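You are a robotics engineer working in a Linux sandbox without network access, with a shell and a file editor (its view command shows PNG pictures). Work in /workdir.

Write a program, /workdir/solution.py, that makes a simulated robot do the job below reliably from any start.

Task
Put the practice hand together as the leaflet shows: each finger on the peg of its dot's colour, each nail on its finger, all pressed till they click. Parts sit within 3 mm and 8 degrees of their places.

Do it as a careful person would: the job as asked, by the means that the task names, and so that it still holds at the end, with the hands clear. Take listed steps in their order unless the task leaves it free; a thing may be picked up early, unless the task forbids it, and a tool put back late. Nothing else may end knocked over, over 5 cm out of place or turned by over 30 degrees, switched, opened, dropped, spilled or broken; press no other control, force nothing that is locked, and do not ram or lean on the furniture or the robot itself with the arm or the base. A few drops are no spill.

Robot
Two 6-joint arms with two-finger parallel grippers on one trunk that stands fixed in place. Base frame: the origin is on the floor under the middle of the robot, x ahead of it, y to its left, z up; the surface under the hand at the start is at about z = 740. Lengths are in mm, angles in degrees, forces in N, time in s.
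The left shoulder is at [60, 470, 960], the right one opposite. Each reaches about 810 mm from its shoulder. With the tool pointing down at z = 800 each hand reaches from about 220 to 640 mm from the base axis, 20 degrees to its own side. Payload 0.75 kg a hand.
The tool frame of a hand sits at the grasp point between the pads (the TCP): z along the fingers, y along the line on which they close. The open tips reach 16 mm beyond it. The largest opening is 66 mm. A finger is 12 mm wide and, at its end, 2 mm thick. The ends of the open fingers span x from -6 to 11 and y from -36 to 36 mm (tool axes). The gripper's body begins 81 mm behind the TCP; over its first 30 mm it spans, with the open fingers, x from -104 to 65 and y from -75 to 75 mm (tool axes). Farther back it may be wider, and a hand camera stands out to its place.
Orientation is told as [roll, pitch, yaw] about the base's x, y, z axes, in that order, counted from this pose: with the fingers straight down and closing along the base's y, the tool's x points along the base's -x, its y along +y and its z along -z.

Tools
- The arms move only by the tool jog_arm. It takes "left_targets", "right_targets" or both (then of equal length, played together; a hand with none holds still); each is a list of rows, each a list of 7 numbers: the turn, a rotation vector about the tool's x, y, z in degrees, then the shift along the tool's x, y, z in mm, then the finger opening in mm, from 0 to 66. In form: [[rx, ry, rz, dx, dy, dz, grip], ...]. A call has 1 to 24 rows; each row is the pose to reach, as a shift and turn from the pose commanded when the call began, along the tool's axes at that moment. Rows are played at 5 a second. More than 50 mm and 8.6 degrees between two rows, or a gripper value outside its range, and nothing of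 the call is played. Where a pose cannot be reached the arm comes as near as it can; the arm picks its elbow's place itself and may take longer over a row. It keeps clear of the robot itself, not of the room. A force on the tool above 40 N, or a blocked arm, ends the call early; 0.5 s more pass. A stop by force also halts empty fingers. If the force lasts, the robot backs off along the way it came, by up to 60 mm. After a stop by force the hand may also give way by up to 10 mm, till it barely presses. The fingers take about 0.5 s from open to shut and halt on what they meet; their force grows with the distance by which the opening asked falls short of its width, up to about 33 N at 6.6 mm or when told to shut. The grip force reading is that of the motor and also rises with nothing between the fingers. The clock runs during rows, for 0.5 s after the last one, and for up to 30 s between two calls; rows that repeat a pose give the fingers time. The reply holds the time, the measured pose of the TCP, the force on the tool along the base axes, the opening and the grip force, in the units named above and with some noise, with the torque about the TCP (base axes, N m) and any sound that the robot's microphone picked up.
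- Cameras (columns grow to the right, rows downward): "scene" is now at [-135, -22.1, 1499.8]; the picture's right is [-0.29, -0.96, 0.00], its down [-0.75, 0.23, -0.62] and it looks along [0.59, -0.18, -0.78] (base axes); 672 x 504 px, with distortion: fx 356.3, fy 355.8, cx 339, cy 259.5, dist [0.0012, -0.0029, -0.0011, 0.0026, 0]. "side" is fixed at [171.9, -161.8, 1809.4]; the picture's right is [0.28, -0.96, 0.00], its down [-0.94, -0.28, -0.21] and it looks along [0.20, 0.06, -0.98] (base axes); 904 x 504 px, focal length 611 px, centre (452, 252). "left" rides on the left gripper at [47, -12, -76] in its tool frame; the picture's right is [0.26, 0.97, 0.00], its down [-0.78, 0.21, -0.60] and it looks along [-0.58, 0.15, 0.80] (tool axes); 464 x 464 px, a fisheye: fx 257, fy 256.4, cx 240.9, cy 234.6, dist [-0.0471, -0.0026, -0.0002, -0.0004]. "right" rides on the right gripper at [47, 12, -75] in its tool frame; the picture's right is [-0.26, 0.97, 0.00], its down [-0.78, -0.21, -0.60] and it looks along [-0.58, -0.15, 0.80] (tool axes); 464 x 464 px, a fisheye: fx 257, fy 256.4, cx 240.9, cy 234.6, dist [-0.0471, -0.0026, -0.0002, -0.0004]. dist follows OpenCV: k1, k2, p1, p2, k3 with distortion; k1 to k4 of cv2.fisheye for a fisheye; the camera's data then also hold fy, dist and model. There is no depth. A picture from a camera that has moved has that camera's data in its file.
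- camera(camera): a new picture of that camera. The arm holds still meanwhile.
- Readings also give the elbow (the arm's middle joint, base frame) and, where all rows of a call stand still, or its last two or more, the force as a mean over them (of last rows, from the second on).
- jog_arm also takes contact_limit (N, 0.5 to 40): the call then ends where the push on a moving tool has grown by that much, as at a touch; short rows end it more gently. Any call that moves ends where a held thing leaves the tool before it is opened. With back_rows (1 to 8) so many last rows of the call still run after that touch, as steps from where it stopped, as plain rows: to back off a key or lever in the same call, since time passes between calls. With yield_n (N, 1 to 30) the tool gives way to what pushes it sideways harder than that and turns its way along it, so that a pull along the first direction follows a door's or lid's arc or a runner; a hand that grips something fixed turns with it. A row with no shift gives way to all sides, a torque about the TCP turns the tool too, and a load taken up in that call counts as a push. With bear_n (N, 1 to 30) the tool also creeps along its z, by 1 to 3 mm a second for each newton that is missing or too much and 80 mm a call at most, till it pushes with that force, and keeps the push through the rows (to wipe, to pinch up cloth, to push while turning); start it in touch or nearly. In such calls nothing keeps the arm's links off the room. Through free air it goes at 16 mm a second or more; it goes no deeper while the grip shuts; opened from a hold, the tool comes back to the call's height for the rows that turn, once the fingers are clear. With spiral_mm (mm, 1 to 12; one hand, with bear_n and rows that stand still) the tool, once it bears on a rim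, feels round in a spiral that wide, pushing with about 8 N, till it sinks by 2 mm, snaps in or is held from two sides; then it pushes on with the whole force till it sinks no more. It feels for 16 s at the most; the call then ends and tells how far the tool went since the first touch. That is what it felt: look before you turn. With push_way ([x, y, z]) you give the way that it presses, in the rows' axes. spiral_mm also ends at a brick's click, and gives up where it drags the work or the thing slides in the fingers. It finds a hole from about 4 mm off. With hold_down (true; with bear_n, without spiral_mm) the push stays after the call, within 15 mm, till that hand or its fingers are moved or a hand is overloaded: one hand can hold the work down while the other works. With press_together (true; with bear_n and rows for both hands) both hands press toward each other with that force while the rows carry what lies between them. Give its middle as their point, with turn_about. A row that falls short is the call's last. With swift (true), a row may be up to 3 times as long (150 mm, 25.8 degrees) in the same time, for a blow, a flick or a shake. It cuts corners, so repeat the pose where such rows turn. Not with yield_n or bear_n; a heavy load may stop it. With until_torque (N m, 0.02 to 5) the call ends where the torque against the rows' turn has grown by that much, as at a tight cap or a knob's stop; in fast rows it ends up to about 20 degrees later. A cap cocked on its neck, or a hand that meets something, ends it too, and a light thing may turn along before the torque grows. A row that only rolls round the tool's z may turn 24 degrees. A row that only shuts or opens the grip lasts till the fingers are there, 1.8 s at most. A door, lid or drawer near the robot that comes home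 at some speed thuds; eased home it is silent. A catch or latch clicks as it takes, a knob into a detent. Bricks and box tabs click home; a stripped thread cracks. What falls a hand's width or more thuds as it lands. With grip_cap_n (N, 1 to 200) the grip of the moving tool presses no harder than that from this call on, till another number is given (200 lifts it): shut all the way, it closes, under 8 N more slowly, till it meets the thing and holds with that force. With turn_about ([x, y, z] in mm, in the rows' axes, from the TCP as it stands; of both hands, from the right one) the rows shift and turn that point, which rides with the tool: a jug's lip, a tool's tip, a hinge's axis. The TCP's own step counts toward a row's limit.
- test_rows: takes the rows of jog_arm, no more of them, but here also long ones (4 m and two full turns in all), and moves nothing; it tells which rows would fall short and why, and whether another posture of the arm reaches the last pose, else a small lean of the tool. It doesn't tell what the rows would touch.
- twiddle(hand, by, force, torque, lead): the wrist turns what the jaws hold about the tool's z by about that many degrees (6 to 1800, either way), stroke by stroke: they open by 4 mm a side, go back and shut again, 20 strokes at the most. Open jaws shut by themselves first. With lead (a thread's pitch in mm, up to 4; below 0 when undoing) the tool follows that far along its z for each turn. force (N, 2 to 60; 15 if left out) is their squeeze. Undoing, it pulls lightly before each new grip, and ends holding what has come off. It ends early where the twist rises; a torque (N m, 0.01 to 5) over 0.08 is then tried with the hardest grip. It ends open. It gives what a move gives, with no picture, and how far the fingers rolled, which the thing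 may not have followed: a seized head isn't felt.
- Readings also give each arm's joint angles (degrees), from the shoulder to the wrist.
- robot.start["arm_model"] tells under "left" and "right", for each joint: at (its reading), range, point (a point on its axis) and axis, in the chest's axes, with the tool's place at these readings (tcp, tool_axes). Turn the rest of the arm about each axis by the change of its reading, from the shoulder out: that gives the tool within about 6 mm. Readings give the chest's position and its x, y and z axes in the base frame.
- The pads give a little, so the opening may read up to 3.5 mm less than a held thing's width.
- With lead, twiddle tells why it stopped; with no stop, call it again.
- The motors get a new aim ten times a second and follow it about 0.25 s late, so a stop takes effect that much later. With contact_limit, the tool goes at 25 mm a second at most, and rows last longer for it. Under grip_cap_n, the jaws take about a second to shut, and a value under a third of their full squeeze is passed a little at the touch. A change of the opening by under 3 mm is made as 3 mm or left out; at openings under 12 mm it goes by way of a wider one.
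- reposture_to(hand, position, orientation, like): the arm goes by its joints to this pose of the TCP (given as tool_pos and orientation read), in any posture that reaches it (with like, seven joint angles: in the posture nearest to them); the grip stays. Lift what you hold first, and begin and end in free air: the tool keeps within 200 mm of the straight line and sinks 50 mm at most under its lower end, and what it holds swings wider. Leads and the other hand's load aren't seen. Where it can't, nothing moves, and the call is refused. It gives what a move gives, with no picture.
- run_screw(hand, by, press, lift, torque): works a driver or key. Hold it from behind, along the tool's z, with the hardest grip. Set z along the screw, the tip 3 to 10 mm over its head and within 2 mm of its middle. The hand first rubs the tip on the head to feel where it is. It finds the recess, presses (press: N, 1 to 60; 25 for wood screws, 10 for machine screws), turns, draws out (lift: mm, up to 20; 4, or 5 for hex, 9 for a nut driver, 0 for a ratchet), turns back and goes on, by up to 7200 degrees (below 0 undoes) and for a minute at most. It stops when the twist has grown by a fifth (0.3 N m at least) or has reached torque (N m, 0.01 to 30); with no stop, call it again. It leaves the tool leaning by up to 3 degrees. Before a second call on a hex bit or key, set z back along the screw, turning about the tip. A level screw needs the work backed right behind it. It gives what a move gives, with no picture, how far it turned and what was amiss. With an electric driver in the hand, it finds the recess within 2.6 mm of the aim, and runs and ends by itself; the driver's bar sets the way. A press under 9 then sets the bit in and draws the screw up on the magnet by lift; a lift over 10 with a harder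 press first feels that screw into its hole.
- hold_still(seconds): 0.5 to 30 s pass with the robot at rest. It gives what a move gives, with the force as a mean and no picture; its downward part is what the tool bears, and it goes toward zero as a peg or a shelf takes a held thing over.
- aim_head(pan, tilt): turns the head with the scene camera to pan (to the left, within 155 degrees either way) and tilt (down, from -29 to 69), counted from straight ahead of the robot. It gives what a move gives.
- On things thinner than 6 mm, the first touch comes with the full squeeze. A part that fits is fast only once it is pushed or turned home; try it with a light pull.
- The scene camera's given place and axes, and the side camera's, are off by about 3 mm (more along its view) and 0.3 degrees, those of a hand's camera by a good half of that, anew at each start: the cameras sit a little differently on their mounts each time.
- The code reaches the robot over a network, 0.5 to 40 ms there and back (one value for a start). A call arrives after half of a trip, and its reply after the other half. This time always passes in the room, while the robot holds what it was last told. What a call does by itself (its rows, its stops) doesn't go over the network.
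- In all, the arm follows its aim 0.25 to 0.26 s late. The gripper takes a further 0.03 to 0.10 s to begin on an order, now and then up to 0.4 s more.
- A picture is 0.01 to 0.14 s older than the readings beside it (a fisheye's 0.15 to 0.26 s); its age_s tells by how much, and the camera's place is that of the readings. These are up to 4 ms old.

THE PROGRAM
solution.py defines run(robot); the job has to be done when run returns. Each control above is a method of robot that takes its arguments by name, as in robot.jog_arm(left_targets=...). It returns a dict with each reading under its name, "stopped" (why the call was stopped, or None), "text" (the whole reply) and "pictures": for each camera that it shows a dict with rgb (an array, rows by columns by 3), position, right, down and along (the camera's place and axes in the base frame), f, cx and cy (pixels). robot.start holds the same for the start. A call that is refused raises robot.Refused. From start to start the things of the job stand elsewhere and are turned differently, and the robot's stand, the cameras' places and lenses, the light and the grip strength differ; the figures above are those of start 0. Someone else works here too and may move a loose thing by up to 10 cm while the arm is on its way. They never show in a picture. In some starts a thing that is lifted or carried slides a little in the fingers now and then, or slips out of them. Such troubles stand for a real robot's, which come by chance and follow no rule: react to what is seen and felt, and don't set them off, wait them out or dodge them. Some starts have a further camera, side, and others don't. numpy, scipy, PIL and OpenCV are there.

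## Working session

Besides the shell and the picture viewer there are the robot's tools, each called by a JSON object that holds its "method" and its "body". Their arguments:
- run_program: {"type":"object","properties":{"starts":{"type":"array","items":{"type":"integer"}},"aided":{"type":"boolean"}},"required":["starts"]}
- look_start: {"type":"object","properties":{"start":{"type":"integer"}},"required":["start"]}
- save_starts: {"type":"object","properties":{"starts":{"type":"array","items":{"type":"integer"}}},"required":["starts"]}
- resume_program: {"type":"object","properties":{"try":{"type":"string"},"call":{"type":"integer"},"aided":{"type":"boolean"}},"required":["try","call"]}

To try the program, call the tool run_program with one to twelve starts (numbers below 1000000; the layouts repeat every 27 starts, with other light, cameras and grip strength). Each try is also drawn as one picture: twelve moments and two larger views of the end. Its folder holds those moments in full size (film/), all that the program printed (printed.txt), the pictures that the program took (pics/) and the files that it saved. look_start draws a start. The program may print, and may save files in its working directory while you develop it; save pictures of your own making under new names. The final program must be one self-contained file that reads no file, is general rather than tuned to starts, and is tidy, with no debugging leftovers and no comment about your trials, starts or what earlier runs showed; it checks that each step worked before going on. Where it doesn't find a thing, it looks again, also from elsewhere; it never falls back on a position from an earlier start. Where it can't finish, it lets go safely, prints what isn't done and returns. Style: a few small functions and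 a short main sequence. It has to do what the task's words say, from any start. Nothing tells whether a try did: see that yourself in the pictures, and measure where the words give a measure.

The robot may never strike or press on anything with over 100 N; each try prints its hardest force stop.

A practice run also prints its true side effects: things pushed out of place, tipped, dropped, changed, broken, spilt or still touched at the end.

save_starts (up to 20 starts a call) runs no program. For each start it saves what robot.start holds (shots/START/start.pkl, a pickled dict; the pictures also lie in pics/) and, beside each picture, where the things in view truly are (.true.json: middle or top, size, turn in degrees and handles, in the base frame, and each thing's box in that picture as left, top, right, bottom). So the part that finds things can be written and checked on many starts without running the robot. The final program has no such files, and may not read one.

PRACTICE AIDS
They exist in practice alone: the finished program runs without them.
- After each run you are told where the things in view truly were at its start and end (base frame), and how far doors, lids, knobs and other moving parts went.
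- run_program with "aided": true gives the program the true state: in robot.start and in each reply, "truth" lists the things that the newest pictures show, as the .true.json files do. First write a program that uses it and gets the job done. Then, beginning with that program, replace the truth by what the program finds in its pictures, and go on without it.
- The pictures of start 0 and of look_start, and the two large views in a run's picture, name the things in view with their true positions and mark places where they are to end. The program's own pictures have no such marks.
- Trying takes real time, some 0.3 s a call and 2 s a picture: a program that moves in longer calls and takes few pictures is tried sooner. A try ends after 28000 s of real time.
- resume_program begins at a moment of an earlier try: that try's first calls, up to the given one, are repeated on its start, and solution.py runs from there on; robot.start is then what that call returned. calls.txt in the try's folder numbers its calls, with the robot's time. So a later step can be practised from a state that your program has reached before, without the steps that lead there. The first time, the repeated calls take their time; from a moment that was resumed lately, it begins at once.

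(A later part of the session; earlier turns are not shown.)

```bash
cd /workdir && cat g_take.py h_job.py dev.py build.sh ev.sh lg.sh
```

```text
# ------------------------------------------------------------ taking the parts

def grip_at(along, height, turn=0, pitch=0, roll=0):
    """The tool's pose in a part's frame, the tips of the jaws at a given place."""
    return twist(along, 0, height, rz=turn) @ twist(ry=pitch) @ twist(rx=roll) @ twist(PAD_X, 0, TIP_Z) @ DOWN


# cost; the tool in the part's frame, before and after the jaws have squared the part; the jaws' opening
Grip = collections.namedtuple("Grip", "cost open shut opening")
FITTING = {**dict.fromkeys(FINGERS, Grip(0, grip_at(-28, 2.8), grip_at(-28, 2.8), 30)),
           **dict.fromkeys(NAILS, Grip(0, grip_at(-1, -1), grip_at(-1, -1), 28))}
SPOTS = np.array([twist(x, y, rz=turn) for x in range(260, 590, 20) for y in range(-740, 300, 20)
                  for turn in range(0, 360, 30)])


def is_ready(bench, name, pose):
    """Whether the right hand can take a part that lies so in the grip that it is fitted with."""
    grip, tool = FITTING[name], pose @ FITTING[name].open
    room = clearance(bench.room(middle_of(name, pose)), place(tool, gripper_points(grip.opening)))
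    return abs(bank(pose)) < 9 and tilt(pose) < 32 and room > 0 and bench.right.reaches(tool)


def holds_on(name, pose):
    """Where a part can be held: cost, the point, the jaws' turn and skew, how far they reach past it, the width."""
    skews = (0, 15, -15, 30, -30)
    if name in FINGERS:
        length = FINGERS[name][0]
        return [(cost, place(pose, (along, 0, 7.8)), turn, skew, 5, 20) for turn in (0, 180) for skew in skews
                for cost, along in ((0, -.45 * length), (.5, -15), (.6, 22 - length))]
    point, leaning = place(pose, (-5, 0, 1)) + .7 * UP, 15 < abs(bank(pose)) < 165
    return ([(1, point, turn, 0, depth, 27.3) for turn in (90, -90) for depth in (5, 3.3)]
            + [(10 * leaning, point, turn, skew, 3.5, 17) for turn in (0, 180) for skew in skews])


def grips_on(bench, name, pose):
    """The grips on a loose part that have room; the straighter and deeper, the cheaper."""
    room, grips = bench.room(middle_of(name, pose)) + (.7 if name in FINGERS else 0), []
    ways = itertools.product(holds_on(name, pose), (0, 15, -15, 30, -30, -41, 45), (0, 8, -8, 16, -16), (10, 5))
    for (cost, point, turn, skew, depth, width), pitch, roll, play in ways:
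        opening, anchor = width + play + abs(skew) / 4, twist(*point, rz=heading(pose))
        tool, shut = (anchor @ grip_at(0, 0, turn + k * skew, pitch, roll) @ twist(z=depth) for k in (1, 0))
        lift = twist(z=max(0, -clearance(room, place(tool, gripper_points(opening)))))
        bite = TIP_Z - (inv(lift @ tool) @ anchor)[2, 3]
        if name in FINGERS:
            askew = (bank(pose) - (-roll if turn else roll) + 45) % 90 - 45
            shut = anchor @ twist(rx=askew) @ inv(anchor) @ shut
        if bite > 1.5:
            cost += abs(pitch) / 25 + abs(roll) / 8 + abs(skew) / 15 + (play < 10) * 2.5 + max(0, 4 - bite) / 2
            grips.append(Grip(cost + bench.chance(), inv(pose) @ lift @ tool, inv(pose) @ lift @ shut, opening))
    return grips


def better_lies(name, pose):
    """Ways to let go of a part so that it comes to lie face up, or nearer to that, with their costs.

    A finger that is far from that is stood on its tip, leaning so that it sinks on to its underside.
    """
    now, rolls = abs(bank(pose)), (20, 42) if name in FINGERS else (45, 70, 80, 90)
    return [(0, lying(name, 0, -9 * (name in NAILS))), (8 + now / 12, lying(name, bank(pose))),
            *((roll / 12, lying(name, side * roll)) for roll in rolls for side in (1, -1) if roll < now - 22),
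            *((lean / 10, twist(-17) @ lying(name, 0, -lean)) for lean in (58, 66) if name in FINGERS and now > 60)]


def good_spots(bench, name, pose, room):
    """Free level places where the right hand can take a part well, the nearest first.

    A fallen part goes some way off and well inside the arm's range, where there is more choice of grips.
    """
    spots, grip, rest = SPOTS.copy(), FITTING[name], rests(name)[0]
    stretch, away = (560, 0) if tilt(pose) < 60 else (480, bench.random.uniform(40, 120))
    spots = spots[bench.right.stretch(twist(z=TABLE) @ spots @ rest @ grip.open) < stretch]
    spots[:, 2, 3] = room[cells(spots[:, :2, 3])]
    spine = cells(place(spots, [(x * np.ptp(corners_of(SHAPES[name])[:, 0]), 0, 0) for x in (-.45, -.2, 0, .2, .45)]))
    even = (grown(room, 22)[spine].max(1) + grown(-room, 16)[spine].max(1) < 1) & (spots[:, 2, 3] < TABLE + PLATE + 4)
    spots = spots[even]
    spots = spots[clearance(grown(room, 10), place(spots @ rest @ grip.open, gripper_points(grip.opening))) > 0]
    turns = np.degrees(np.arctan2(spots[:, 1, 0], spots[:, 0, 0]))
    distance = norm(np.c_[spots[:, :2, 3] - middle_of(name, pose), wrap(turns - heading(pose)) / 2], axis=1)
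    return spots[np.argsort(np.abs(distance - away) + 10 * (spots[:, 2, 3] - TABLE))]


def way_out(tool):
    """Two poses for leaving a part; if the jaws lean sideways, the upper one first rolls it on."""
    aside = twist(*-20 * tool[2, 1] * tool[:2, 1]) @ tool
    return aside, aside @ twist(z=-30)


def plan_relay(bench, name, pose, grips, arms):
    """The arm and the grip with which a part is best laid down anew, and the tool's pose for letting go."""
    room = bench.room(middle_of(name, pose))
    spots, roomy, plans = good_spots(bench, name, pose, room), grown(room, 8), []
    for grip, (cost, lie) in itertools.product(grips, better_lies(name, pose)):
        drop = max(0, .7 - place(lie @ grip.shut, gripper_points(grip.opening - 5))[:, 2].min())
        if drop < 6 and tilt(lie @ grip.shut @ DOWN) < 84.5:
            plans.append((grip.cost + cost + drop / 2, grip, twist(z=drop) @ lie @ grip.shut))
    for (_, grip, release), arm in itertools.product(sorted(plans, key=first), arms):
        near = spots[arm.stretch(spots @ release) < 580]
        if len(near) and (arm.hold is not None or arm.reaches(pose @ grip.open)):
            for tool in (release, *way_out(release)):
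                near = near[clearance(roomy, place(near @ tool, gripper_points(grip.opening - 5))) > 0]
            for spot in (near[k] for k in np.unique(np.geomspace(1, 2000, 50).astype(int)) - 1 if k < len(near)):
                if arm.reaches(spot @ release) and bench.right.reaches(spot @ rests(name)[0] @ FITTING[name].open):
                    return arm, grip, spot, spot @ release
    raise Trouble("no hand can bring it to a better place")


def take_hold(arm, pose, grip, lifts, sink=0):
    """Go down the last bit, shut the jaws on a part and lift it gently."""
    if arm.creep(twist(z=sink / 2) @ pose @ grip.open, .7) > 2.5:
        raise Trouble("the jaws do not get round it")
    if sink:
        arm.move(twist(z=-sink) @ pose @ grip.open, .3, .15, touching=True)
    arm.open(0)
    if not 4 < arm.width < grip.opening - 3:
        raise Trouble("the jaws missed it")
    arm.hold, start = inv(grip.shut) @ grip.open @ inv(arm.pose) @ pose, arm.pose
    for height in lifts:
        arm.move(twist(z=height) @ start, .4, .2)


def pick_up(bench, arm, name, pose, grip):
    """Close in on a loose part by sight and take it; for a flat nail the jaws go down till they touch."""
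    bench.use(arm).grip = grip.opening
    bench.travel(arm, arm.drawn_in(pose @ grip.open @ twist(z=-45)))
    for back, span in ((35, 15), (18, 4)):
        arm.move(pose @ grip.open @ twist(z=-back), last=.3)
        pose = refit(arm.look(), name, pose, span)
    tips, part = place(pose @ grip.open, gripper_points(grip.opening)), place(pose, corners_of(loose_shape(name)))
    take_hold(arm, pose, grip, (10,), 2.5 * (name in NAILS and tips[:, 2].min() < part[:, 2].min() + 1.5))
    bench.loose = [spot for spot in bench.loose if norm(spot[:2, 3] - middle_of(name, pose)) > 22]


def put_down(bench, name, arm, grip, spot, release):
    bench.travel(bench.use(arm), twist(z=25) @ release)
    arm.creep(twist(z=5) @ release, 1)
    arm.move(release, .4, .2, touching=True)
    arm.hold, bench.last_seen[name] = None, spot[:2, 3]
    arm.open(arm.width + 8)
    aside, back = way_out(arm.pose)
    arm.move(aside, .6, .3, touching=True)
    arm.move(arm.drawn_in(back), 1, .5)


def take_from_holder(bench, name):
    """Take a nail off its post; whether it was there."""
    arm, grip = bench.use(bench.right), FITTING[name]
    arm.grip = grip.opening
    bench.travel(arm, arm.drawn_in(twist(z=35) @ bench.holder @ grip.open))
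    find_holder(bench, arm.look(), 16)
    post = POSTS[bench.rack.index(name)]
    for height in (22, 9):
        arm.move(twist(z=height) @ bench.holder @ post @ grip.open, last=.3)
        view = arm.look()
        find_holder(bench, view)
        nail = bench.holder @ post
        if not view.shows(name, place(nail, NAIL_TOP)) or view.agreement(SHAPES[name], nail).mean() < .15:
            bench.last_seen.setdefault(name, nail[:2, 3])
            return False
    take_hold(arm, nail, grip, (4, 9, 16))
    return True


def fetch(bench, name):
    """Take a part in the right hand; one that lies awkwardly is first laid down better."""
    by_holder = name not in bench.last_seen or norm(bench.last_seen[name] - bench.holder[:2, 3]) < 100
    if name in NAILS and by_holder and take_from_holder(bench, name):
        return
    for _ in range(6):
        pose = locate(bench, name)
        if is_ready(bench, name, pose):
            return pick_up(bench, bench.right, name, pose, FITTING[name])
        arm, grip, spot, release = plan_relay(bench, name, pose, grips_on(bench, name, pose), (bench.right, bench.left))
        pick_up(bench, arm, name, pose, grip)
        put_down(bench, name, arm, grip, spot, release)
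    raise Trouble("it does not come to lie well")


def empty_hands(bench, name):
    """Lay a part that is still held on a free bit of the table."""
    for arm in (bench.right, bench.left):
        if arm.hold is not None:
            grip = Grip(0, inv(arm.hold), inv(arm.hold), arm.width + 11)
            put_down(bench, name, *plan_relay(bench, name, arm.pose @ arm.hold, [grip], [arm]))


# ----------------------------------------------------------- fitting the parts

def sight(bench, name, span=0):
    """Look at the held part and at its seat: the part's shift and turn from there."""
    arm = bench.right
    view = arm.look()
    doubt = (3, .7, 1.5, 1.5, 3, 1) if name in FINGERS else (3, 1, .6, 1, 3, 1)
    pose, share = view.fit(SHAPES[name], arm.pose @ arm.hold, doubt, (10, 6, 4, 3, 2, 2))
    if share < .55:
        raise Trouble("it is not where it was in the jaws")
    arm.hold = inv(arm.pose) @ pose
    view.hiding += moved(SHAPES[name], pose, 3)
    find_hand(bench, view, span)
    if name in NAILS:
        find_play(bench, view, NAILS[name][0])
    return untwist(inv(bench.seat(name)) @ pose)


def lower_into_place(bench, name):
    """Bring the held part over its seat by sight, then lower it till its peg or tab is well in."""
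    arm = bench.right
    hover, steps, inside = (6.5, (4.5, 2.5, 1), 2.6) if name in FINGERS else (9.5, (6, 3.5, 1), 4.2)

    def tool(height):
        return twist(z=height) @ bench.seat(name) @ inv(arm.hold)

    def gap():
        return arm.pose[2, 3] - tool(0)[2, 3]

    bench.travel(arm, arm.drawn_in(tool(42)))
    sight(bench, name, 14)
    arm.move(arm.drawn_in(tool(24)), last=.3)
    sight(bench, name)
    arm.creep(tool(hover + 4), 1)
    sight(bench, name)
    for _ in range(12):
        arm.creep(tool(hover), .4)
        miss = sight(bench, name)
        if norm(miss[:2]) < 1 and abs(miss[5]) < 1:
            for height in steps:
                if gap() < height + 4.5:
                    arm.move(tool(height), .3, .15, touching=True)
            if gap() > inside and name in FINGERS:
                arm.press([6])
            elif gap() > inside:
                arm.feel()
            miss = sight(bench, name)
            if miss[2] < inside and norm(miss[:2]) < 2.5:
                return
            arm.rise(hover + 1 - miss[2])
    raise Trouble("it does not go into its seat")


def let_go(arm):
    arm.hold = None
    arm.open(arm.width + 8)
    arm.move(twist(z=20) @ arm.pose, .6, .3)


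def press_home(bench, name):
    """Press on a part with the tips of the shut jaws."""
    arm = bench.right
    tool = bench.seat(name) @ (grip_at(-ROOT_TO_PEG, 17.5) if name in FINGERS else grip_at(-1, 4))
    arm.open(0)
    if arm.width > 3:
        raise Trouble("the jaws do not shut")
    arm.creep(twist(z=4) @ tool, .8)
    arm.move(tool, .3, .15, touching=True)
    arm.press((8, 14, 20, 26, 32, 38, 52))
    arm.rise(8)


def is_in_place(bench, name):
    """Look down on a part's seat, and note whether the part is there."""
    arm = bench.use(bench.right)
    arm.grip = 50
    over = arm.drawn_in(bench.seat(name) @ grip_at(-25, 40))
    if norm(over[:2, 3] - arm.pose[:2, 3]) > 45:
        bench.travel(arm, over)
    else:
        arm.move(over)
    view = arm.look()
    jaws = view.hiding
    view.hiding = jaws + moved(SHAPES[name], bench.seat(name), 3)
    find_hand(bench, view, 6)
    if name in NAILS:
        find_play(bench, view, NAILS[name][0])
    view.hiding = jaws + [piece for nail in bench.mounted if nail in NAILS and nail != name
                          for piece in moved(SHAPES[nail], bench.seat(nail), 3)]
    pose, share = view.fit(SHAPES[name], bench.seat(name), (2, 2, 1, 1, 1, 3))
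    miss = untwist(inv(bench.seat(name)) @ pose)
    colour, point = (FINGERS[name][4], DOT) if name in FINGERS else (name, NAIL_TOP)
    if share < .55 or norm(miss[:3] * (1, 1, .7)) > 2.8 or norm(miss[3:]) > 7 or not view.shows(colour, place(pose, point)):
        bench.mounted.pop(name, None)
        return False
    bench.mounted[name] = inv(bench.base) @ bench.seat(name)
    if name in FINGERS:
        find_play(bench, view, name)
    return True


def click_home(bench, name, due):
    """Press till the clicks that are due have been heard: this part first, then any that may have come loose."""
    under = [NAILS[name][0]] if name in NAILS else []
    for part in [name, *under, *(other for other in bench.mounted if other not in (name, *under))]:
        if bench.link.clicks < due and is_in_place(bench, part):
            press_home(bench, part)
    return bench.link.clicks >= due


# ----------------------------------------------------------------- the job

def back_off(bench):
    for arm in (bench.right, bench.left):
        if arm.pose[2, 3] < CRUISE:
            arm.relax()
            arm.play([arm.joints_for(arm.drawn_in(twist(z=30) @ arm.pose)) + arm.lead(arm.q)])


def is_well_held(arm, name):
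    if arm.hold is None:
        return False
    off = untwist(arm.hold @ FITTING[name].shut)
    return norm(off[:3] / ((8, 8, 5) if name in FINGERS else (5, 5, 3))) < 1 and norm(off[3:]) < 10


def put_on(bench, name, due, regrip):
    if regrip or not is_well_held(bench.right, name):
        empty_hands(bench, name)
        fetch(bench, name)
    bench.last_seen[name] = middle_of(name, bench.seat(name))
    lower_into_place(bench, name)
    let_go(bench.right)
    if bench.link.clicks < due:
        press_home(bench, name)


def assemble(bench, name):
    """Fetch a part, fit it and press it home; after any trouble look afresh and try again."""
    due = bench.link.clicks + 1
    for attempt in range(8):
        try:
            bench.attempt = attempt
            if attempt:
                back_off(bench)
            if attempt or name in FINGERS:
                bench.survey()
            may_be_there = (attempt or name in bench.mounted) and bench.right.hold is None and bench.left.hold is None
            if not (may_be_there and is_in_place(bench, name)):
                put_on(bench, name, due, regrip=attempt % 2 == 0)
                if not is_in_place(bench, name):
                    raise Trouble("it did not stay in its seat")
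            return click_home(bench, name, due)
        except Trouble as trouble:
            print("%s: %s" % (name, trouble))
            if isinstance(trouble, Slip):
                bench.last_seen[name] = trouble.where
    return False


def clear_away(bench, name):
    """Lay down what is held and take both hands clear; whether that worked."""
    for _ in range(3):
        try:
            back_off(bench)
            empty_hands(bench, name)
            bench.park(bench.right)
            bench.park(bench.left)
            return True
        except Trouble as trouble:
            print("clearing away: %s" % trouble)
    return False


def run(robot):
    bench, undone = Bench(robot), list(SHAPES)
    for name in 2 * undone:
        if name in undone and (name in FINGERS or NAILS[name][0] in bench.mounted):
            if assemble(bench, name):
                undone.remove(name)
            elif not clear_away(bench, name):
                break
    clear_away(bench, name)
    print("not done: " + ", ".join(undone) if undone else "all ten parts are in place and have clicked")


import pickle, time, sys, traceback
np.set_printoptions(precision=2, suppress=True, linewidth=200)
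LOG = []; STATE = dict(bench=None, calls=0, t0=time.time())
def overlay(view, items, s=2):
    im = cv2.resize(np.clip(view.image, 0, 255).astype(np.uint8)[..., ::-1], None, fx=s, fy=s, interpolation=cv2.INTER_CUBIC)
    for pixels in items:
        for u in pixels:
            cv2.circle(im, tuple(int(v) for v in ((u + .5) * s - .5) * 16), 12, (0, 255, 255), -1, cv2.LINE_AA, 4)
    return np.ascontiguousarray(im[::-1, ::-1]) if view.fisheye else im
def log(*a):
    print(*a, file=STATE['file']); STATE['file'].flush()
def eul(p): return np.r_[p[:3, 3], Rotation.from_matrix(p[:3, :3]).as_euler('xyz', degrees=True)].round(1)
def shape_name(shape):
    return 'base' if shape[0] is BASE[0] else next((n for n, s in SHAPES.items() if s is shape), 'other')
_fit = View.fit
def fit(self, shape, guess, doubt, reaches=(6, 4, 3, 2, 2)):
    pose, share = _fit(self, shape, guess, doubt, reaches)
    who = sys._getframe(1).f_code.co_name
    if who in ('weigh', 'read_dot'): return pose, share
    note(self, who, shape, guess, pose, share)
    return pose, share
def note(self, who, shape, guess, pose, share):
    if not hasattr(self, 'number'):
        self.number = len(LOG); self.marks = []
        LOG.append(dict(tag=who, view={k: v for k, v in self.__dict__.items() if k not in ('hiding', 'marks', 'image')}, fits=[], mounted=dict(STATE['bench'].mounted) if STATE['bench'] else {}, tool=getattr(self, 'tool', None)))
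        LOG[-1]['view']['image'] = np.clip(self.image.round(), 0, 255).astype(np.uint8)
    e = LOG[self.number]
    e['fits'].append((who, shape_name(shape), guess, pose, share))
    px = self.outline(shape, pose)[1]
    if share > .3: self.marks.append(px)
    cv2.imwrite(f"ov_{self.number:03d}_{e['tag']}.jpg", overlay(self, self.marks))
    log(f'   [{self.number}] {who} {shape_name(shape)} {share:.2f} n{len(px)}', untwist(inv(guess) @ pose))
View.fit = fit
_read_dot = read_dot
def read_dot(bench, view, spot):
    name, pose = _read_dot(bench, view, spot)
    if name: note(view, 'read_dot', SHAPES[name], pose, pose, .99)
    return name, pose
_look_at = Bench.look_at
def look_at(self, spot, *a):
    v = _look_at(self, spot, *a); log('  look_at', spot, v.tool[0]); note(v, 'look', [Piece([oblong(3, 3, 0)], GREY)], twist(*spot, TABLE), twist(*spot, TABLE), .5); STATE['view'] = v; return v
Bench.look_at = look_at
_examine = examine
def examine(bench, name, fits, *a):
    log('   fits', [(round(f[0]), round(bank(f[2] @ f[1]))) for f in sorted(fits, key=first)[::-1][:4]])
    r = _examine(bench, name, fits, *a)
    if r is not None: note(STATE['view'], 'examine', loose_shape(name), r, r, STATE['view'].agreement(loose_shape(name), r).mean())
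    return r
_look = Arm.look
def look(self):
    v = _look(self); v.tool = (self.name, self.pose, self.width, self.q, self.offset, self.mount); return v
Arm.look = look
_rect = rectangle
def rectangle(*a):
    r = _rect(*a); log('   rectangle', a[1], round(r[0], 2), untwist(r[1])); return r
_move = Arm.move
def move(self, goal, *a, **k):
    q0, aim0 = self.q, self.aim
    _move(self, goal, *a, **k)
    if STATE.get('moves', True):
        log('         mv', sys._getframe(1).f_code.co_name, self.name[0], 'miss', place(self.pose, (0, 0, TIP_Z)) - place(goal, (0, 0, TIP_Z)), 'st', round(self.stretch(goal)), 'want', (self.joints_for(goal) - q0)[:3], 'short', (self.joints_for(goal) - self.q), 'trim', self.trim, 'slack', self.slack)
Arm.move = move
_call = Link.call
def call(self, control, **kw):
    r = _call(self, control, **kw)
    STATE['calls'] += 1; STATE['clock'] = r.get('clock', STATE.get('clock'))
    if r.get('truth'): STATE['truth'] = r['truth']
    f = sys._getframe(1); chain = []
    while f and len(chain) < 5: chain.append(f.f_code.co_name); f = f.f_back
    extra = [l for l in r['text'].split('\n') if not l.startswith(('left_', 'right_', 'chest', 'head ', 'clock', 'right joints', 'left joints', 'stops so')) and l.strip() and 'picture' not in l]
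    if extra and control != 'camera' or 'heard' in r['text'] or 'press' in chain or 'feel' in chain:
        n = 'left' if 'left_targets' in kw else 'right'
        log('      ', STATE['calls'], [c for c in chain if c not in ('jog', 'play', 'g')][:2], r.get(n + '_tool_pos'), 'F', r.get(n + '_force'), 'w', r.get(n + '_gripper_width'), [e[:100] for e in extra] or '')
    return r
Link.call = call
_sight = sight
def sight(*a):
    r = _sight(*a); log('      miss', r, 'hold', untwist(inv(a[0].right.hold) @ DOWN @ twist(-PAD_X, 0, -TIP_Z))); return r
_terr = Trouble.__init__
def terr(self, *a): _terr(self, *a); log('TROUBLE', *a, 'call', STATE['calls'])
Trouble.__init__ = terr
def traced(f):
    def g(*a, **k):
        names = [x for x in a if isinstance(x, str)] + [x.name for x in a if isinstance(x, Arm)]
        b = STATE['bench']
        log(f.__name__, *names, 'call', STATE['calls'], 'clock', STATE.get('clock'), 'real', round(time.time() - STATE['t0']))
        if f.__name__ == 'assemble' and not STATE.get('resumed'): checkpoint(a[1])
        r = f(*a, **k)
        if f.__name__ == 'plan_relay': log('   plan', r[0].name, 'cost %.1f' % r[1].cost, 'tool', eul(a[2] @ r[1].open @ DOWN), 'open', r[1].opening, 'release', eul(r[3] @ DOWN), 'lie', eul(r[3] @ inv(r[1].shut)))
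        if f.__name__ in ('locate', 'examine'): log('   at', r if r is None else eul(r), [(t['centre'], t['yaw'], t['tilt']) for t in STATE.get('truth', []) if a[1] in t['name']])
        if f.__name__ == 'take_hold': log('   width', a[0].width, 'off', untwist(a[0].hold @ a[2].shut))
        if f.__name__ == 'is_in_place':
            log('   ->', r, 'clicks', b.link.clicks, 'of', len(b.mounted), [(t['name'], t['centre'], t['yaw'], t['tilt']) for t in STATE.get('truth', []) if a[1] in t['name'] or 'base' in t['name']])
        return r
    g.__name__ = f.__name__
    return g
def checkpoint(name):
    import os
    if os.path.exists(f'state_{name}.pkl'): name += '2'
    b = STATE['bench']
    d = {k: v for k, v in b.__dict__.items() if k not in ('link', 'right', 'left')} | dict(overview=None)
    arms = {n: {k: v for k, v in getattr(b, n).__dict__.items() if k not in ('link', 'reply')} for n in ('right', 'left')}
    pickle.dump((d, arms, STATE['calls'], b.link.clicks), open(f'state_{name}.pkl', 'wb'))
def revive(robot, path):
    d, arms, STATE['calls'], clicks = pickle.load(open(path, 'rb'))
    b = Bench.__new__(Bench); b.__dict__.update(d); b.link = Link(robot); b.link.clicks = clicks
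    for n, s in arms.items():
        A = Arm.__new__(Arm); A.__dict__.update(s); A.link = b.link; A.reply = robot.start; setattr(b, n, A)
        if 'lead' in s: del A.lead; A.trim, A.slack = np.zeros(6), np.array([.13, .1, .03, .13, .2, .13]); A.hold = None; A.read(robot.start); A.relax()
    if not hasattr(b, 'random'): b.random, b.attempt, b.overview, b.last_seen, b.loose = np.random.default_rng(0), 0, None, {}, []
    STATE['bench'] = b
    return b
for _n in 'locate examine take_hold pick_up plan_relay fetch take_from_holder lower_into_place let_go press_home is_in_place assemble put_down clear_away'.split():
    if _n in globals(): globals()[_n] = traced(globals()[_n])
Bench.calibrate = traced(Bench.calibrate)
_init = Bench.__init__
def init(self, robot):
    _init(self, robot); STATE['bench'] = self
Bench.__init__ = init
_run = run
def run(robot):
    STATE['file'] = open('log.txt', 'w')
    try:
        (main if 'main' in globals() else _run)(robot)
    except BaseException:
        log(traceback.format_exc()); raise
    finally:
        pickle.dump(LOG, open('log.pkl', 'wb'))
#!/bin/bash
cat a_geo.py b_see.py c_arm.py d_find.py e_bench.py f_look.py g_take.py h_job.py "$@" > solution.py
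python3 -c "import solution"
#!/bin/bash
for d in "$@"; do echo == $d; grep -E "^DROP|^RESULT|TROUBLE|   plan |   at |   width|Traceback|Error|-> |force" $d/log.txt | uniq | python3 -c "
import sys,re
for l in sys.stdin:
    l=l.rstrip(); n=[float(x) for x in re.findall(r'-?\d+\.?\d*(?:e[-+]\d+)?',l)]
    if l.startswith('   at [') : print('  at %.0f,%.0f,%.0f bank %.0f pitch %.0f yaw %.0f'%tuple(n[:6]), '| true tilt %.0f'%n[-1] if len(n)>6 else '', end='')
    elif l.startswith('   plan'): print(' | %s c%.1f tool %.0f,%.0f open %.0f rel %.0f,%.0f lie %.0f,%.0f z%.1f bank %.0f'%(l.split()[1][0],n[0],n[4],n[5],n[7],n[11],n[12],n[14],n[15],n[16],n[17]), end='')
    elif l.startswith('   width'): print(' | w %.1f'%n[0])
    else: print(l[:130])
"; done
#!/bin/bash
# usage: lg.sh rundir from-part [to-part]
awk -v a="assemble $2 " -v b="assemble ${3:-zzz} " 'index($0,a)==1{p=1} index($0,b)==1{p=0} p' $1/log.txt | cut -c1-${W:-150}
```

```bash
cd /workdir && ls -d */ | head -30; find . -maxdepth 3 -name log.txt -path '*046*' | head -20
```

```text
old/
pics/
runs/
shots/
start0/
view/
./runs/046_start2005/log.txt
./runs/046_start2003/log.txt
./runs/046_start2004/log.txt
./runs/046_start2006/log.txt
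./runs/046_start2000/log.txt
./runs/046_start2007/log.txt
./runs/046_start2011/log.txt
./runs/046_start2001/log.txt
./runs/046_start2008/log.txt
./runs/046_start2002/log.txt
./runs/046_start2010/log.txt
./runs/046_start2009/log.txt
```

```bash
cd /workdir && echo ---2000; sed -n 15,50p runs/046_start2000/log.txt | cut -c1-170; echo ---2009; sed -n 128,160p runs/046_start2009/log.txt | cut -c1-170; echo ---2011; sed -n 330,362p runs/046_start2011/log.txt | cut -c1-170
```

```text
---2000
   [4] calibrate base 0.91 n302 [-0.38  0.13  0.46 -0.1  -0.04  0.1 ]
         mv travel l miss [ 1.3   0.98 -1.37] st 585 want [-6.45  0.13 -0.27] short [ 0.17  0.05 -0.36 -0.02  0.41  0.21] trim [0. 0. 0. 0. 0. 0.] slack [0.13 0.1  0.03 0
   [5] calibrate base 0.91 n327 [ 0.56 -0.04 -0.11 -0.21  0.12 -0.08]
         mv travel l miss [ 0.48 -0.94 -0.63] st 585 want [ 3.63  0.52 -0.41] short [-0.03 -0.26  0.41  0.03 -0.03 -0.1 ] trim [0. 0. 0. 0. 0. 0.] slack [0.13 0.1  0.03 0
   [6] calibrate base 0.90 n285 [-0.56 -0.11  0.43 -0.04  0.1  -0.13]
         mv travel l miss [-1.44  1.08 -1.74] st 585 want [-24.71  -3.69   0.44] short [-0.01  0.19 -0.7   0.07  0.22 -0.09] trim [0. 0. 0. 0. 0. 0.] slack [0.13 0.1  0.0
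  look_at [628. 136.] left
   [7] look other 0.50 n8 [0. 0. 0. 0. 0. 0.]
   [7] read_dot thumb 0.99 n66 [-0. -0.  0.  0.  0.  0.]
   at [ 612.4  123.   740.8    0.     0.  -154.1] []
plan_relay thumb call 20 clock 29.1 real 30
   plan left cost 2.6 tool [632.9 134.7 760.   -8.  -41.   25.9] open 30.0 release [ 344.1    6.9  759.3    2.5  -40.5 -126.9] lie [355.8  27.3 740.    0.    0.   60. ]
pick_up thumb left call 20 clock 29.1 real 30
         mv travel l miss [ 0.68  0.44 -2.11] st 559 want [11.56  4.28 14.4 ] short [ 0.12 -0.14 -0.16  0.15  0.47 -0.11] trim [0. 0. 0. 0. 0. 0.] slack [0.13 0.1  0.03 0
         mv pick_up l miss [ 0.07 -0.64  2.21] st 563 want [-0.44  1.61 -2.18] short [-0.05  0.26 -0.16  0.11  0.07 -0.21] trim [-0.01  0.05 -0.03  0.02  0.01 -0.04] slac
   [8] refit other 0.00 n89 [ 0.  0.  0.  0.  0. -0.]
   [8] refit other 0.00 n89 [ 0.  0.  0.  0.  0. -0.]
TROUBLE it is not where it was call 23
         mv travel l miss [ 0.87 -0.55 -0.02] st 417 want [-98.13 -67.08  50.62] short [-0.29  0.06 -0.07  0.14  0.1  -0.52] trim [-0.01  0.05 -0.03  0.02  0.01 -0.04] sl
   rectangle 250 0.24 [ 466. -144.  740.    0.    0.    0.]
   [9] survey base 0.98 n135 [-0.55 -2.01 -0.    0.01  0.02  0.19]
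   rectangle 52 0.44 [ 360.4  -457.31  740.      0.      0.    -33.  ]
is_in_place thumb call 29 clock 45.5 real 43
calibrate right call 29 clock 45.5 real 43
         mv travel r miss [2.26 0.78 0.6 ] st 474 want [ 98.53  36.82 -16.08] short [ 0.05 -0.31  0.65  0.15 -0.3   0.09] trim [0. 0. 0. 0. 0. 0.] slack [0.13 0.1  0.03 0
   [10] calibrate base 0.96 n424 [ 0.05  0.51 -1.16 -1.88  0.15  0.46]
         mv travel r miss [ 0.41 -0.24  0.31] st 462 want [-5.93  2.9   3.93] short [ 0.03  0.14 -0.19  0.06  0.28 -0.1 ] trim [0. 0. 0. 0. 0. 0.] slack [0.13 0.1  0.03 0
   [11] calibrate base 0.98 n440 [ 1.17 -0.05  0.26 -0.21  0.12  0.09]
         mv travel r miss [0.34 0.23 0.17] st 517 want [  9.46   9.9  -18.13] short [ 0.07 -0.06  0.15 -0.17 -0.08  0.28] trim [0. 0. 0. 0. 0. 0.] slack [0.13 0.1  0.03 0
   [12] calibrate base 1.00 n441 [ 0.12  0.42 -1.01  0.3   0.12  0.04]
         mv travel r miss [-0.8  -0.9  -1.37] st 502 want [-6.05 -2.17  5.08] short [ 0.07 -0.18 -0.02 -0.11 -0.18  0.15] trim [0. 0. 0. 0. 0. 0.] slack [0.13 0.1  0.03 0
   [13] calibrate base 0.99 n464 [ 0.27 -0.4   0.3  -0.01  0.   -0.08]
         mv travel r miss [1.02 0.43 1.49] st 585 want [  3.28  20.89 -37.68] short [ 0.17  0.01  0.26 -0.37 -0.06  0.  ] trim [0. 0. 0. 0. 0. 0.] slack [0.13 0.1  0.03 0
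   [14] find_hand base 0.94 n334 [ 0.65  0.29 -1.13  0.13 -0.21  0.13]
   [14] find_hand base 0.94 n335 [ 0.08  0.    0.01  0.11 -0.16 -0.  ]
   [14] is_in_place thumb 0.05 n119 [-1.51  0.99 -0.21 -0.08 -0.14 -0.46]
---2009
   rectangle 250 0.2 [ 422. -242.  740.    0.    0.    0.]
   [24] survey base 0.99 n152 [ 0.03 -3.5   0.01 -0.01 -0.03 -0.07]
   rectangle 52 0.35 [ 465.54 -570.06  740.      0.      0.    -18.  ]
fetch index call 93 clock 167.0 real 173
locate index call 93 clock 167.0 real 173
         mv travel l miss [ 0.27 -1.48  0.07] st 360 want [87.66 19.36 14.34] short [-0.11 -0.07  0.13 -0.15  0.07 -0.37] trim [ 0.01 -0.06  0.05  0.05 -0.04 -0.01] slack
  look_at [424. 250.] left
   [25] look other 0.50 n8 [0. 0. 0. 0. 0. 0.]
   [25] read_dot index 0.99 n76 [0. 0. 0. 0. 0. 0.]
   at [ 395.4  220.7  739.6    0.     0.  -145.9] []
plan_relay index call 95 clock 172.4 real 178
   plan left cost 0.0 tool [ 421.3  238.3  758.7    0.     0.  -145.9] open 30.0 release [ 333.8   16.4  759.1    0.     0.  -150. ] lie [ 306.7    0.8  740.     0.     0
pick_up index left call 95 clock 172.4 real 178
         mv travel l miss [ 1.53  0.43 -0.52] st 431 want [  1.42  19.05 -17.88] short [ 0.2  -0.15  0.15 -0.11  0.12  0.15] trim [ 0.01 -0.06  0.05  0.05 -0.04 -0.01] sl
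         mv pick_up l miss [0.91 0.21 0.  ] st 431 want [0.2  1.06 0.39] short [ 0.15 -0.1   0.19 -0.15 -0.1   0.1 ] trim [ 0.04 -0.08  0.09  0.02 -0.06  0.01] slack [0.1
   [26] refit other 0.00 n117 [0. 0. 0. 0. 0. 0.]
   [26] refit other 0.00 n117 [0. 0. 0. 0. 0. 0.]
TROUBLE it is not where it was call 98
         mv travel l miss [-0.71 -0.48  1.22] st 417 want [-89.24 -36.63   4.12] short [ 0.05  0.47 -0.25  0.02  0.21  0.12] trim [ 0.04 -0.08  0.09  0.02 -0.06  0.01] sl
   rectangle 250 0.2 [ 422. -242.  740.    0.    0.    0.]
   [27] survey base 0.99 n152 [ 0.07 -3.5   0.01 -0.01 -0.03 -0.05]
   rectangle 52 0.35 [ 465.54 -570.06  740.      0.      0.    -18.  ]
is_in_place index call 104 clock 189.0 real 192
         mv travel r miss [-0.39 -0.7  -0.04] st 418 want [94.89 35.59 -0.29] short [ 0.14  0.18 -0.34 -0.23  0.3   0.06] trim [ 0.02 -0.02  0.06 -0.03 -0.03  0.02] slack
   [28] find_hand base 0.97 n350 [ 0.68 -0.19 -0.28  0.27  0.03  0.07]
   [28] find_hand base 0.97 n349 [ 0.    0.02 -0.    0.25  0.03 -0.  ]
   [28] is_in_place index 0.04 n144 [-2.24  0.23 -0.29 -0.01 -0.2  -0.1 ]
   -> False clicks 1 of 1 []
fetch index call 106 clock 193.9 real 196
locate index call 106 clock 193.9 real 196
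         mv travel r miss [-1.66  0.74 -2.09] st 417 want [-94.71 -34.96  -0.25] short [ 0.06  0.1  -0.5   0.17  0.19 -0.04] trim [ 0.02 -0.02  0.06 -0.03 -0.03  0.02] sl
         mv travel l miss [ 0.99 -1.18  0.17] st 374 want [83.28 21.89 10.47] short [-0.06 -0.03  0.08 -0.07  0.24 -0.47] trim [ 0.04 -0.08  0.09  0.02 -0.06  0.01] slack
  look_at [426.22 241.59] left
---2011
         mv travel r miss [-2.54 -1.59  1.95] st 417 want [-91.32 -32.03  -5.19] short [ 0.32  0.46 -0.11  0.34  0.25  0.38] trim [-0.08  0.04 -0.07 -0.02 -0.   -0.  ] sl
   rectangle 250 0.19 [ 422. -252.  740.    0.    0.    0.]
   [49] survey base 0.97 n206 [-0.02  2.45  0.01 -0.02 -0.03 -0.08]
   rectangle 52 0.38 [ 500. -542.  740.    0.    0.    0.]
fetch ring call 221 clock 405.2 real 435
locate ring call 221 clock 405.2 real 435
         mv travel l miss [0.93 0.39 0.29] st 307 want [100.48  10.62  25.83] short [ 0.01  0.15 -0.12  0.31  0.26 -0.32] trim [-0.01  0.01  0.18  0.01 -0.02  0.1 ] slack
  look_at [328. 214.] left
   [50] look other 0.50 n8 [0. 0. 0. 0. 0. 0.]
   [50] read_dot ring 0.99 n80 [ 0. -0.  0.  0.  0.  0.]
   at [ 295.6  187.7  739.3    0.     0.  -146.5] []
plan_relay ring call 223 clock 410.7 real 441
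   plan left cost 0.0 tool [ 323.6  206.2  758.4    0.     0.  -146.5] open 30.0 release [280.   52.6 759.1   0.    0.  -90. ] lie [280.  19. 740.   0.   0. -90.]
pick_up ring left call 223 clock 410.7 real 441
         mv travel l miss [ 0.52  0.33 -0.05] st 375 want [  1.35  20.06 -15.72] short [ 0.06  0.15 -0.29  0.07  0.49 -0.26] trim [-0.01  0.01  0.18  0.01 -0.02  0.1 ] sl
         mv pick_up l miss [ 1.75 -0.89  0.55] st 374 want [ 0.06  1.56 -0.04] short [ 0.07  0.11 -0.05  0.07  0.5   0.11] trim [-0.01  0.03  0.18  0.01  0.08  0.13] slac
   [51] refit other 0.10 n116 [ 1.89  1.97  0.1  -0.    0.   -1.14]
   [51] refit other 0.21 n107 [ 2.75  2.66 -5.02  1.84  1.48 -2.61]
TROUBLE it is not where it was call 226
         mv travel l miss [0.2  0.62 0.87] st 417 want [-101.66  -28.38  -10.46] short [ 0.08 -0.17  0.35 -0.07 -0.27  0.1 ] trim [-0.01  0.03  0.18  0.01  0.08  0.13] sl
   rectangle 250 0.19 [ 422. -250.  740.    0.    0.    0.]
   [52] survey base 0.98 n206 [-0.03  0.53  0.01 -0.02 -0.03 -0.05]
   rectangle 52 0.39 [ 500. -542.  740.    0.    0.    0.]
is_in_place ring call 232 clock 426.8 real 455
         mv travel r miss [-3.37 -1.87 -0.41] st 379 want [88.17 30.2   9.43] short [ 0.04  0.11 -0.31 -0.15 -0.5   0.09] trim [-0.08  0.04 -0.07 -0.02 -0.   -0.  ] slack
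   [53] find_hand base 0.97 n503 [-0.54  1.44 -0.56 -0.02 -0.02  0.41]
   [53] find_hand base 0.97 n503 [-0.   -0.   -0.01 -0.02 -0.02 -0.  ]
   [53] is_in_place ring 0.04 n137 [-0.01 -0.37  0.04  0.02 -0.02  0.13]
   -> False clicks 3 of 3 []
fetch ring call 234 clock 431.5 real 459
locate ring call 234 clock 431.5 real 459
         mv travel r miss [-1.31 -3.12  1.6 ] st 417 want [-87.81 -29.62  -9.84] short [ 0.2  -0.14  0.45  0.47 -0.05  0.25] trim [-0.08  0.04 -0.07 -0.02 -0.   -0.  ] sl
         mv travel l miss [0.11 1.44 0.47] st 320 want [94.49 12.39 23.7 ] short [ 0.17  0.22 -0.17  0.1   0.   -0.17] trim [-0.01  0.03  0.18  0.01  0.08  0.13] slack [0
```

```bash
cd /workdir && sed -n 855,1135p runs/046_start2003/log.txt | grep -v ' mv ' | cut -c1-170
```

```text
  look_at [ 510. -402.] right
   [117] look other 0.50 n8 [0. 0. 0. 0. 0. 0.]
examine red call 538 clock 1014.3 real 1049
   fits [(35, 179), (19, -1), (9, 39), (8, -39)]
  look_at [ 511.53 -402.77] right
   [118] look other 0.50 n10 [0. 0. 0. 0. 0. 0.]
   [118] find_hand base 0.94 n443 [-0.75  0.84  0.14 -0.12  0.18  0.09]
   [118] find_hand base 0.94 n442 [-0.05 -0.01  0.05 -0.08  0.12 -0.  ]
   [118] examine other 0.21 n49 [0. 0. 0. 0. 0. 0.]
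   at [ 513.3 -398.1  758.2  180.     0.    69.6] []
   at [ 513.3 -398.1  758.2  180.     0.    69.6] []
plan_relay red call 540 clock 1017.9 real 1052
   plan right cost 3.4 tool [ 520.4 -406.1  769.     0.    30.   -20.4] open 37.3 release [ 560.6 -547.1  761.2   -0.   -60.   -90. ] lie [ 565.6 -557.9  751.8   90.     
pick_up red right call 540 clock 1017.9 real 1052
   [119] refit other 0.97 n62 [ 1.37 -0.98  1.97 -0.01  0.01  2.83]
   [119] refit other 0.98 n62 [ 0.07 -0.1   0.62 -0.63  0.1   0.04]
   [120] refit other 0.99 n70 [ 0.96 -0.46  0.21 -0.02 -0.    3.79]
   [120] refit other 1.00 n70 [-0.    0.    0.09 -0.69 -0.23  0.06]
take_hold right call 545 clock 1026.0 real 1059
TROUBLE the jaws missed it call 549
   rectangle 250 0.25 [ 466. -300.  740.    0.    0.    0.]
   [121] survey base 0.75 n192 [ 0.05 -1.32  0.    0.    0.    0.15]
   rectangle 52 0.25 [ 468.47 -636.62  740.      0.      0.      9.  ]
is_in_place red call 554 clock 1042.4 real 1074
   [122] find_hand base 0.90 n334 [-0.29 -1.42 -0.17 -0.01 -0.06 -0.59]
   [122] find_hand base 0.90 n334 [ 0.01 -0.   -0.   -0.01 -0.05 -0.  ]
   [122] find_play other 0.96 n55 [-0.07  0.05 -0.   -0.    0.   -0.05]
   [122] is_in_place red 0.55 n42 [ 2.05  0.23  0.32 -0.05  0.02 -1.12]
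   -> False clicks 7 of 7 []
fetch red call 556 clock 1048.6 real 1079
locate red call 556 clock 1048.6 real 1079
  look_at [ 511.41 -403.34] right
   [123] look other 0.50 n8 [0. 0. 0. 0. 0. 0.]
examine red call 558 clock 1053.9 real 1084
   fits [(33, 179), (18, -40), (17, -1), (3, 0)]
  look_at [ 494.76 -402.69] right
   [124] look other 0.50 n10 [0. 0. 0. 0. 0. 0.]
   [124] find_hand base 0.87 n320 [-0.1  -0.11 -0.57 -0.23 -0.12 -0.05]
   [124] find_hand base 0.87 n320 [ 0.1   0.02  0.02 -0.21 -0.09  0.03]
   [124] examine other 0.33 n45 [-0.  0.  0.  0. -0.  0.]
   at [ 496.4 -397.6  758.2 -180.     0.    76.2] []
   at [ 496.4 -397.6  758.2 -180.     0.    76.2] []
plan_relay red call 560 clock 1057.5 real 1088
   plan right cost 2.8 tool [ 504.3 -404.7  768.    -0.    30.   -13.8] open 37.3 release [ 540.6 -588.1  761.2    0.   -60.   -90. ] lie [ 545.6 -597.9  751.8   90.     
pick_up red right call 560 clock 1057.5 real 1088
   [125] refit other 0.97 n69 [-0.09 -0.39  1.84 -0.02  0.    4.  ]
   [125] refit other 0.97 n69 [ 0.03 -0.07  0.45 -1.03 -0.17 -0.03]
   [126] refit other 0.97 n75 [ 0.98 -0.23  0.17 -0.01 -0.    3.99]
   [126] refit other 0.97 n75 [ 0.    0.01  0.04 -0.59 -0.09  0.09]
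take_hold right call 565 clock 1066.7 real 1096
   width 26.9 off [ 0.13  0.59 -1.12  0.05 -0.44  0.12]
put_down red right call 574 clock 1085.6 real 1114
       575 ['move', 'move'] [523.5, -489.9, 841.4] F [-4.2, -1.1, 0.3] w 0.0 ['stopped in row 12 (right hand): the held thing left the tool; the commanded pose is now the
TROUBLE it slipped out of the jaws call 575
   rectangle 250 0.25 [ 466. -300.  740.    0.    0.    0.]
   [127] survey base 0.77 n192 [-0.1  -1.3   0.    0.    0.01  0.14]
   rectangle 52 0.27 [ 468.16 -634.64  740.      0.      0.      9.  ]
is_in_place red call 578 clock 1094.0 real 1122
   [128] find_hand base 0.92 n347 [-0.21 -1.36 -0.22  0.06  0.01 -0.62]
   [128] find_hand base 0.92 n347 [-0.01 -0.01 -0.01  0.05  0.01 -0.  ]
   [128] find_play other 0.94 n53 [-0.08  0.07 -0.01 -0.    0.    0.14]
   [128] is_in_place red 0.60 n40 [ 2.6   0.3   0.37 -0.04  0.09 -0.49]
   -> False clicks 7 of 7 []
fetch red call 580 clock 1100.2 real 1127
locate red call 580 clock 1100.2 real 1127
  look_at [ 482. -504.] right
   [129] look other 0.50 n8 [0. 0. 0. 0. 0. 0.]
examine red call 582 clock 1104.3 real 1132
   fits [(18, 39), (15, 180), (9, 0), (4, -39)]
  look_at [ 482.35 -502.82] right
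   [130] look other 0.50 n10 [0. 0. 0. 0. 0. 0.]
   [130] find_hand base 0.98 n106 [-0.71 -0.39  0.35 -0.05 -0.03 -0.  ]
   [130] find_hand base 0.98 n106 [-0.03 -0.04  0.02 -0.02 -0.02  0.01]
   [130] examine other 0.46 n26 [-0.  0.  0. -0. -0. -0.]
   at [ 478.3 -506.2  746.5   39.4   -6.  -156.1] []
   at [ 478.3 -506.2  746.5   39.4   -6.  -156.1] []
plan_relay red call 584 clock 1107.9 real 1135
   plan right cost 1.7 tool [ 481.4 -500.6  760.5    0.     0.   113.9] open 37.3 release [ 502.9 -505.4  759.8    5.6  -38.8  112.7] lie [ 495.  -502.9  746.9    0.    -
pick_up red right call 584 clock 1107.9 real 1135
   [131] refit other 0.90 n39 [-0.72  1.33  0.17 -0.05  0.01  1.36]
   [131] refit other 1.00 n37 [ 0.02 -0.63 -2.4  -3.72  0.41  0.95]
   [132] refit other 0.84 n45 [-0.36  1.52  0.73 -0.07  0.01  3.4 ]
   [132] refit other 1.00 n42 [-0.04 -0.93 -2.81 -3.84 -0.2   1.45]
take_hold right call 589 clock 1115.9 real 1142
   width 27.2 off [-0.5   0.08 -0.12  0.08 -0.06 -0.15]
put_down red right call 594 clock 1127.0 real 1151
locate red call 603 clock 1147.3 real 1170
  look_at [ 482. -504.] right
   [133] look other 0.50 n8 [0. 0. 0. 0. 0. 0.]
examine red call 606 clock 1154.0 real 1176
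   fits [(6, 0), (-3, -90), (-6, 90), (-6, 90)]
  look_at [ 502.22 -497.9 ] right
   [134] look other 0.50 n10 [0. 0. 0. 0. 0. 0.]
   [134] find_hand base 0.94 n114 [-0.25  0.23 -0.34 -0.1  -0.01 -0.01]
   [134] find_hand base 0.94 n114 [-0.03 -0.    0.13 -0.05 -0.01  0.01]
   at None []
  look_at [ 482. -504.] right
   [135] look other 0.50 n8 [0. 0. 0. 0. 0. 0.]
  look_at [ 482. -504.] right
   [136] look other 0.50 n8 [0. 0. 0. 0. 0. 0.]
  look_at [330 280] left
   [137] look other 0.50 n8 [0. 0. 0. 0. 0. 0.]
  look_at [330 150] right
   [138] look other 0.50 n8 [0. 0. 0. 0. 0. 0.]
  look_at [330  20] right
   [139] look other 0.50 n8 [0. 0. 0. 0. 0. 0.]
  look_at [ 330 -110] right
   [140] look other 0.50 n8 [0. 0. 0. 0. 0. 0.]
  look_at [ 330 -240] right
   [141] look other 0.50 n8 [0. 0. 0. 0. 0. 0.]
  look_at [ 330 -370] right
   [142] look other 0.50 n8 [0. 0. 0. 0. 0. 0.]
  look_at [ 330 -500] right
   [143] look other 0.50 n8 [0. 0. 0. 0. 0. 0.]
  look_at [ 330 -630] right
   [144] look other 0.50 n8 [0. 0. 0. 0. 0. 0.]
  look_at [180 280] left
   [145] look other 0.50 n8 [0. 0. 0. 0. 0. 0.]
  look_at [180 150] right
   [146] look other 0.50 n8 [0. 0. 0. 0. 0. 0.]
  look_at [180  20] right
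   [147] look other 0.50 n8 [0. 0. 0. 0. 0. 0.]
  look_at [ 180 -110] right
   [148] look other 0.50 n8 [0. 0. 0. 0. 0. 0.]
  look_at [ 180 -240] right
   [149] look other 0.50 n8 [0. 0. 0. 0. 0. 0.]
  look_at [ 180 -370] right
   [150] look other 0.50 n8 [0. 0. 0. 0. 0. 0.]
  look_at [ 180 -500] right
   [151] look other 0.50 n8 [0. 0. 0. 0. 0. 0.]
  look_at [ 180 -630] right
   [152] look other 0.50 n8 [0. 0. 0. 0. 0. 0.]
  look_at [480 280] left
   [153] look other 0.50 n8 [0. 0. 0. 0. 0. 0.]
  look_at [480 150] left
   [154] look other 0.50 n8 [0. 0. 0. 0. 0. 0.]
  look_at [480  20] right
   [155] look other 0.50 n8 [0. 0. 0. 0. 0. 0.]
  look_at [ 480 -110] right
   [156] look other 0.50 n8 [0. 0. 0. 0. 0. 0.]
  look_at [ 480 -240] right
   [157] look other 0.50 n8 [0. 0. 0. 0. 0. 0.]
  look_at [ 480 -370] right
   [158] look other 0.50 n8 [0. 0. 0. 0. 0. 0.]
  look_at [ 480 -500] right
   [159] look other 0.50 n8 [0. 0. 0. 0. 0. 0.]
examine red call 670 clock 1286.9 real 1299
   fits [(5, 0), (-3, -90), (-4, 89), (-6, 39)]
  look_at [ 502.   -498.11] right
   [160] look other 0.50 n10 [0. 0. 0. 0. 0. 0.]
   [160] find_hand base 0.95 n109 [-1.49 -0.13  0.08 -0.05 -0.    0.  ]
   [160] find_hand base 0.94 n109 [-0.03  0.02  0.11 -0.03  0.    0.01]
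   at None []
  look_at [ 480 -630] right
   [161] look other 0.50 n8 [0. 0. 0. 0. 0. 0.]
  look_at [620 280] left
   [162] look other 0.50 n8 [0. 0. 0. 0. 0. 0.]
  look_at [620 150] left
   [163] look other 0.50 n8 [0. 0. 0. 0. 0. 0.]
  look_at [620  20] left
   [164] look other 0.50 n8 [0. 0. 0. 0. 0. 0.]
  look_at [ 620 -110] right
   [165] look other 0.50 n8 [0. 0. 0. 0. 0. 0.]
  look_at [ 620 -240] right
   [166] look other 0.50 n8 [0. 0. 0. 0. 0. 0.]
  look_at [ 620 -370] right
   [167] look other 0.50 n8 [0. 0. 0. 0. 0. 0.]
  look_at [ 620 -500] right
   [168] look other 0.50 n8 [0. 0. 0. 0. 0. 0.]
  look_at [ 502. -500.] right
   [169] look other 0.50 n8 [0. 0. 0. 0. 0. 0.]
  look_at [ 620 -630] right
   [170] look other 0.50 n8 [0. 0. 0. 0. 0. 0.]
TROUBLE it is not to be seen call 695
   rectangle 250 0.24 [ 466. -300.  740.    0.    0.    0.]
   [171] survey base 0.76 n192 [ 0.07 -1.22  0.    0.    0.01  0.13]
   rectangle 52 0.25 [ 470.04 -632.4   740.      0.      0.      6.  ]
is_in_place red call 698 clock 1338.7 real 1348
   [172] find_hand base 0.94 n360 [-0.27 -1.36 -0.33  0.04 -0.03 -0.59]
   [172] find_hand base 0.93 n360 [-0.01 -0.01 -0.01  0.03 -0.03 -0.  ]
   [172] find_play other 0.98 n55 [-0.07  0.11 -0.   -0.    0.    0.3 ]
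   [172] is_in_place red 0.56 n41 [ 2.38  0.46  0.43 -0.03  0.1  -1.06]
   -> False clicks 7 of 7 []
fetch red call 700 clock 1345.0 real 1353
locate red call 700 clock 1345.0 real 1353
  look_at [ 500. -500.] right
   [173] look other 0.50 n8 [0. 0. 0. 0. 0. 0.]
examine red call 702 clock 1348.7 real 1357
   fits [(13, 0), (2, -40), (-3, 90), (-4, -180)]
  look_at [ 501.04 -499.62] right
```

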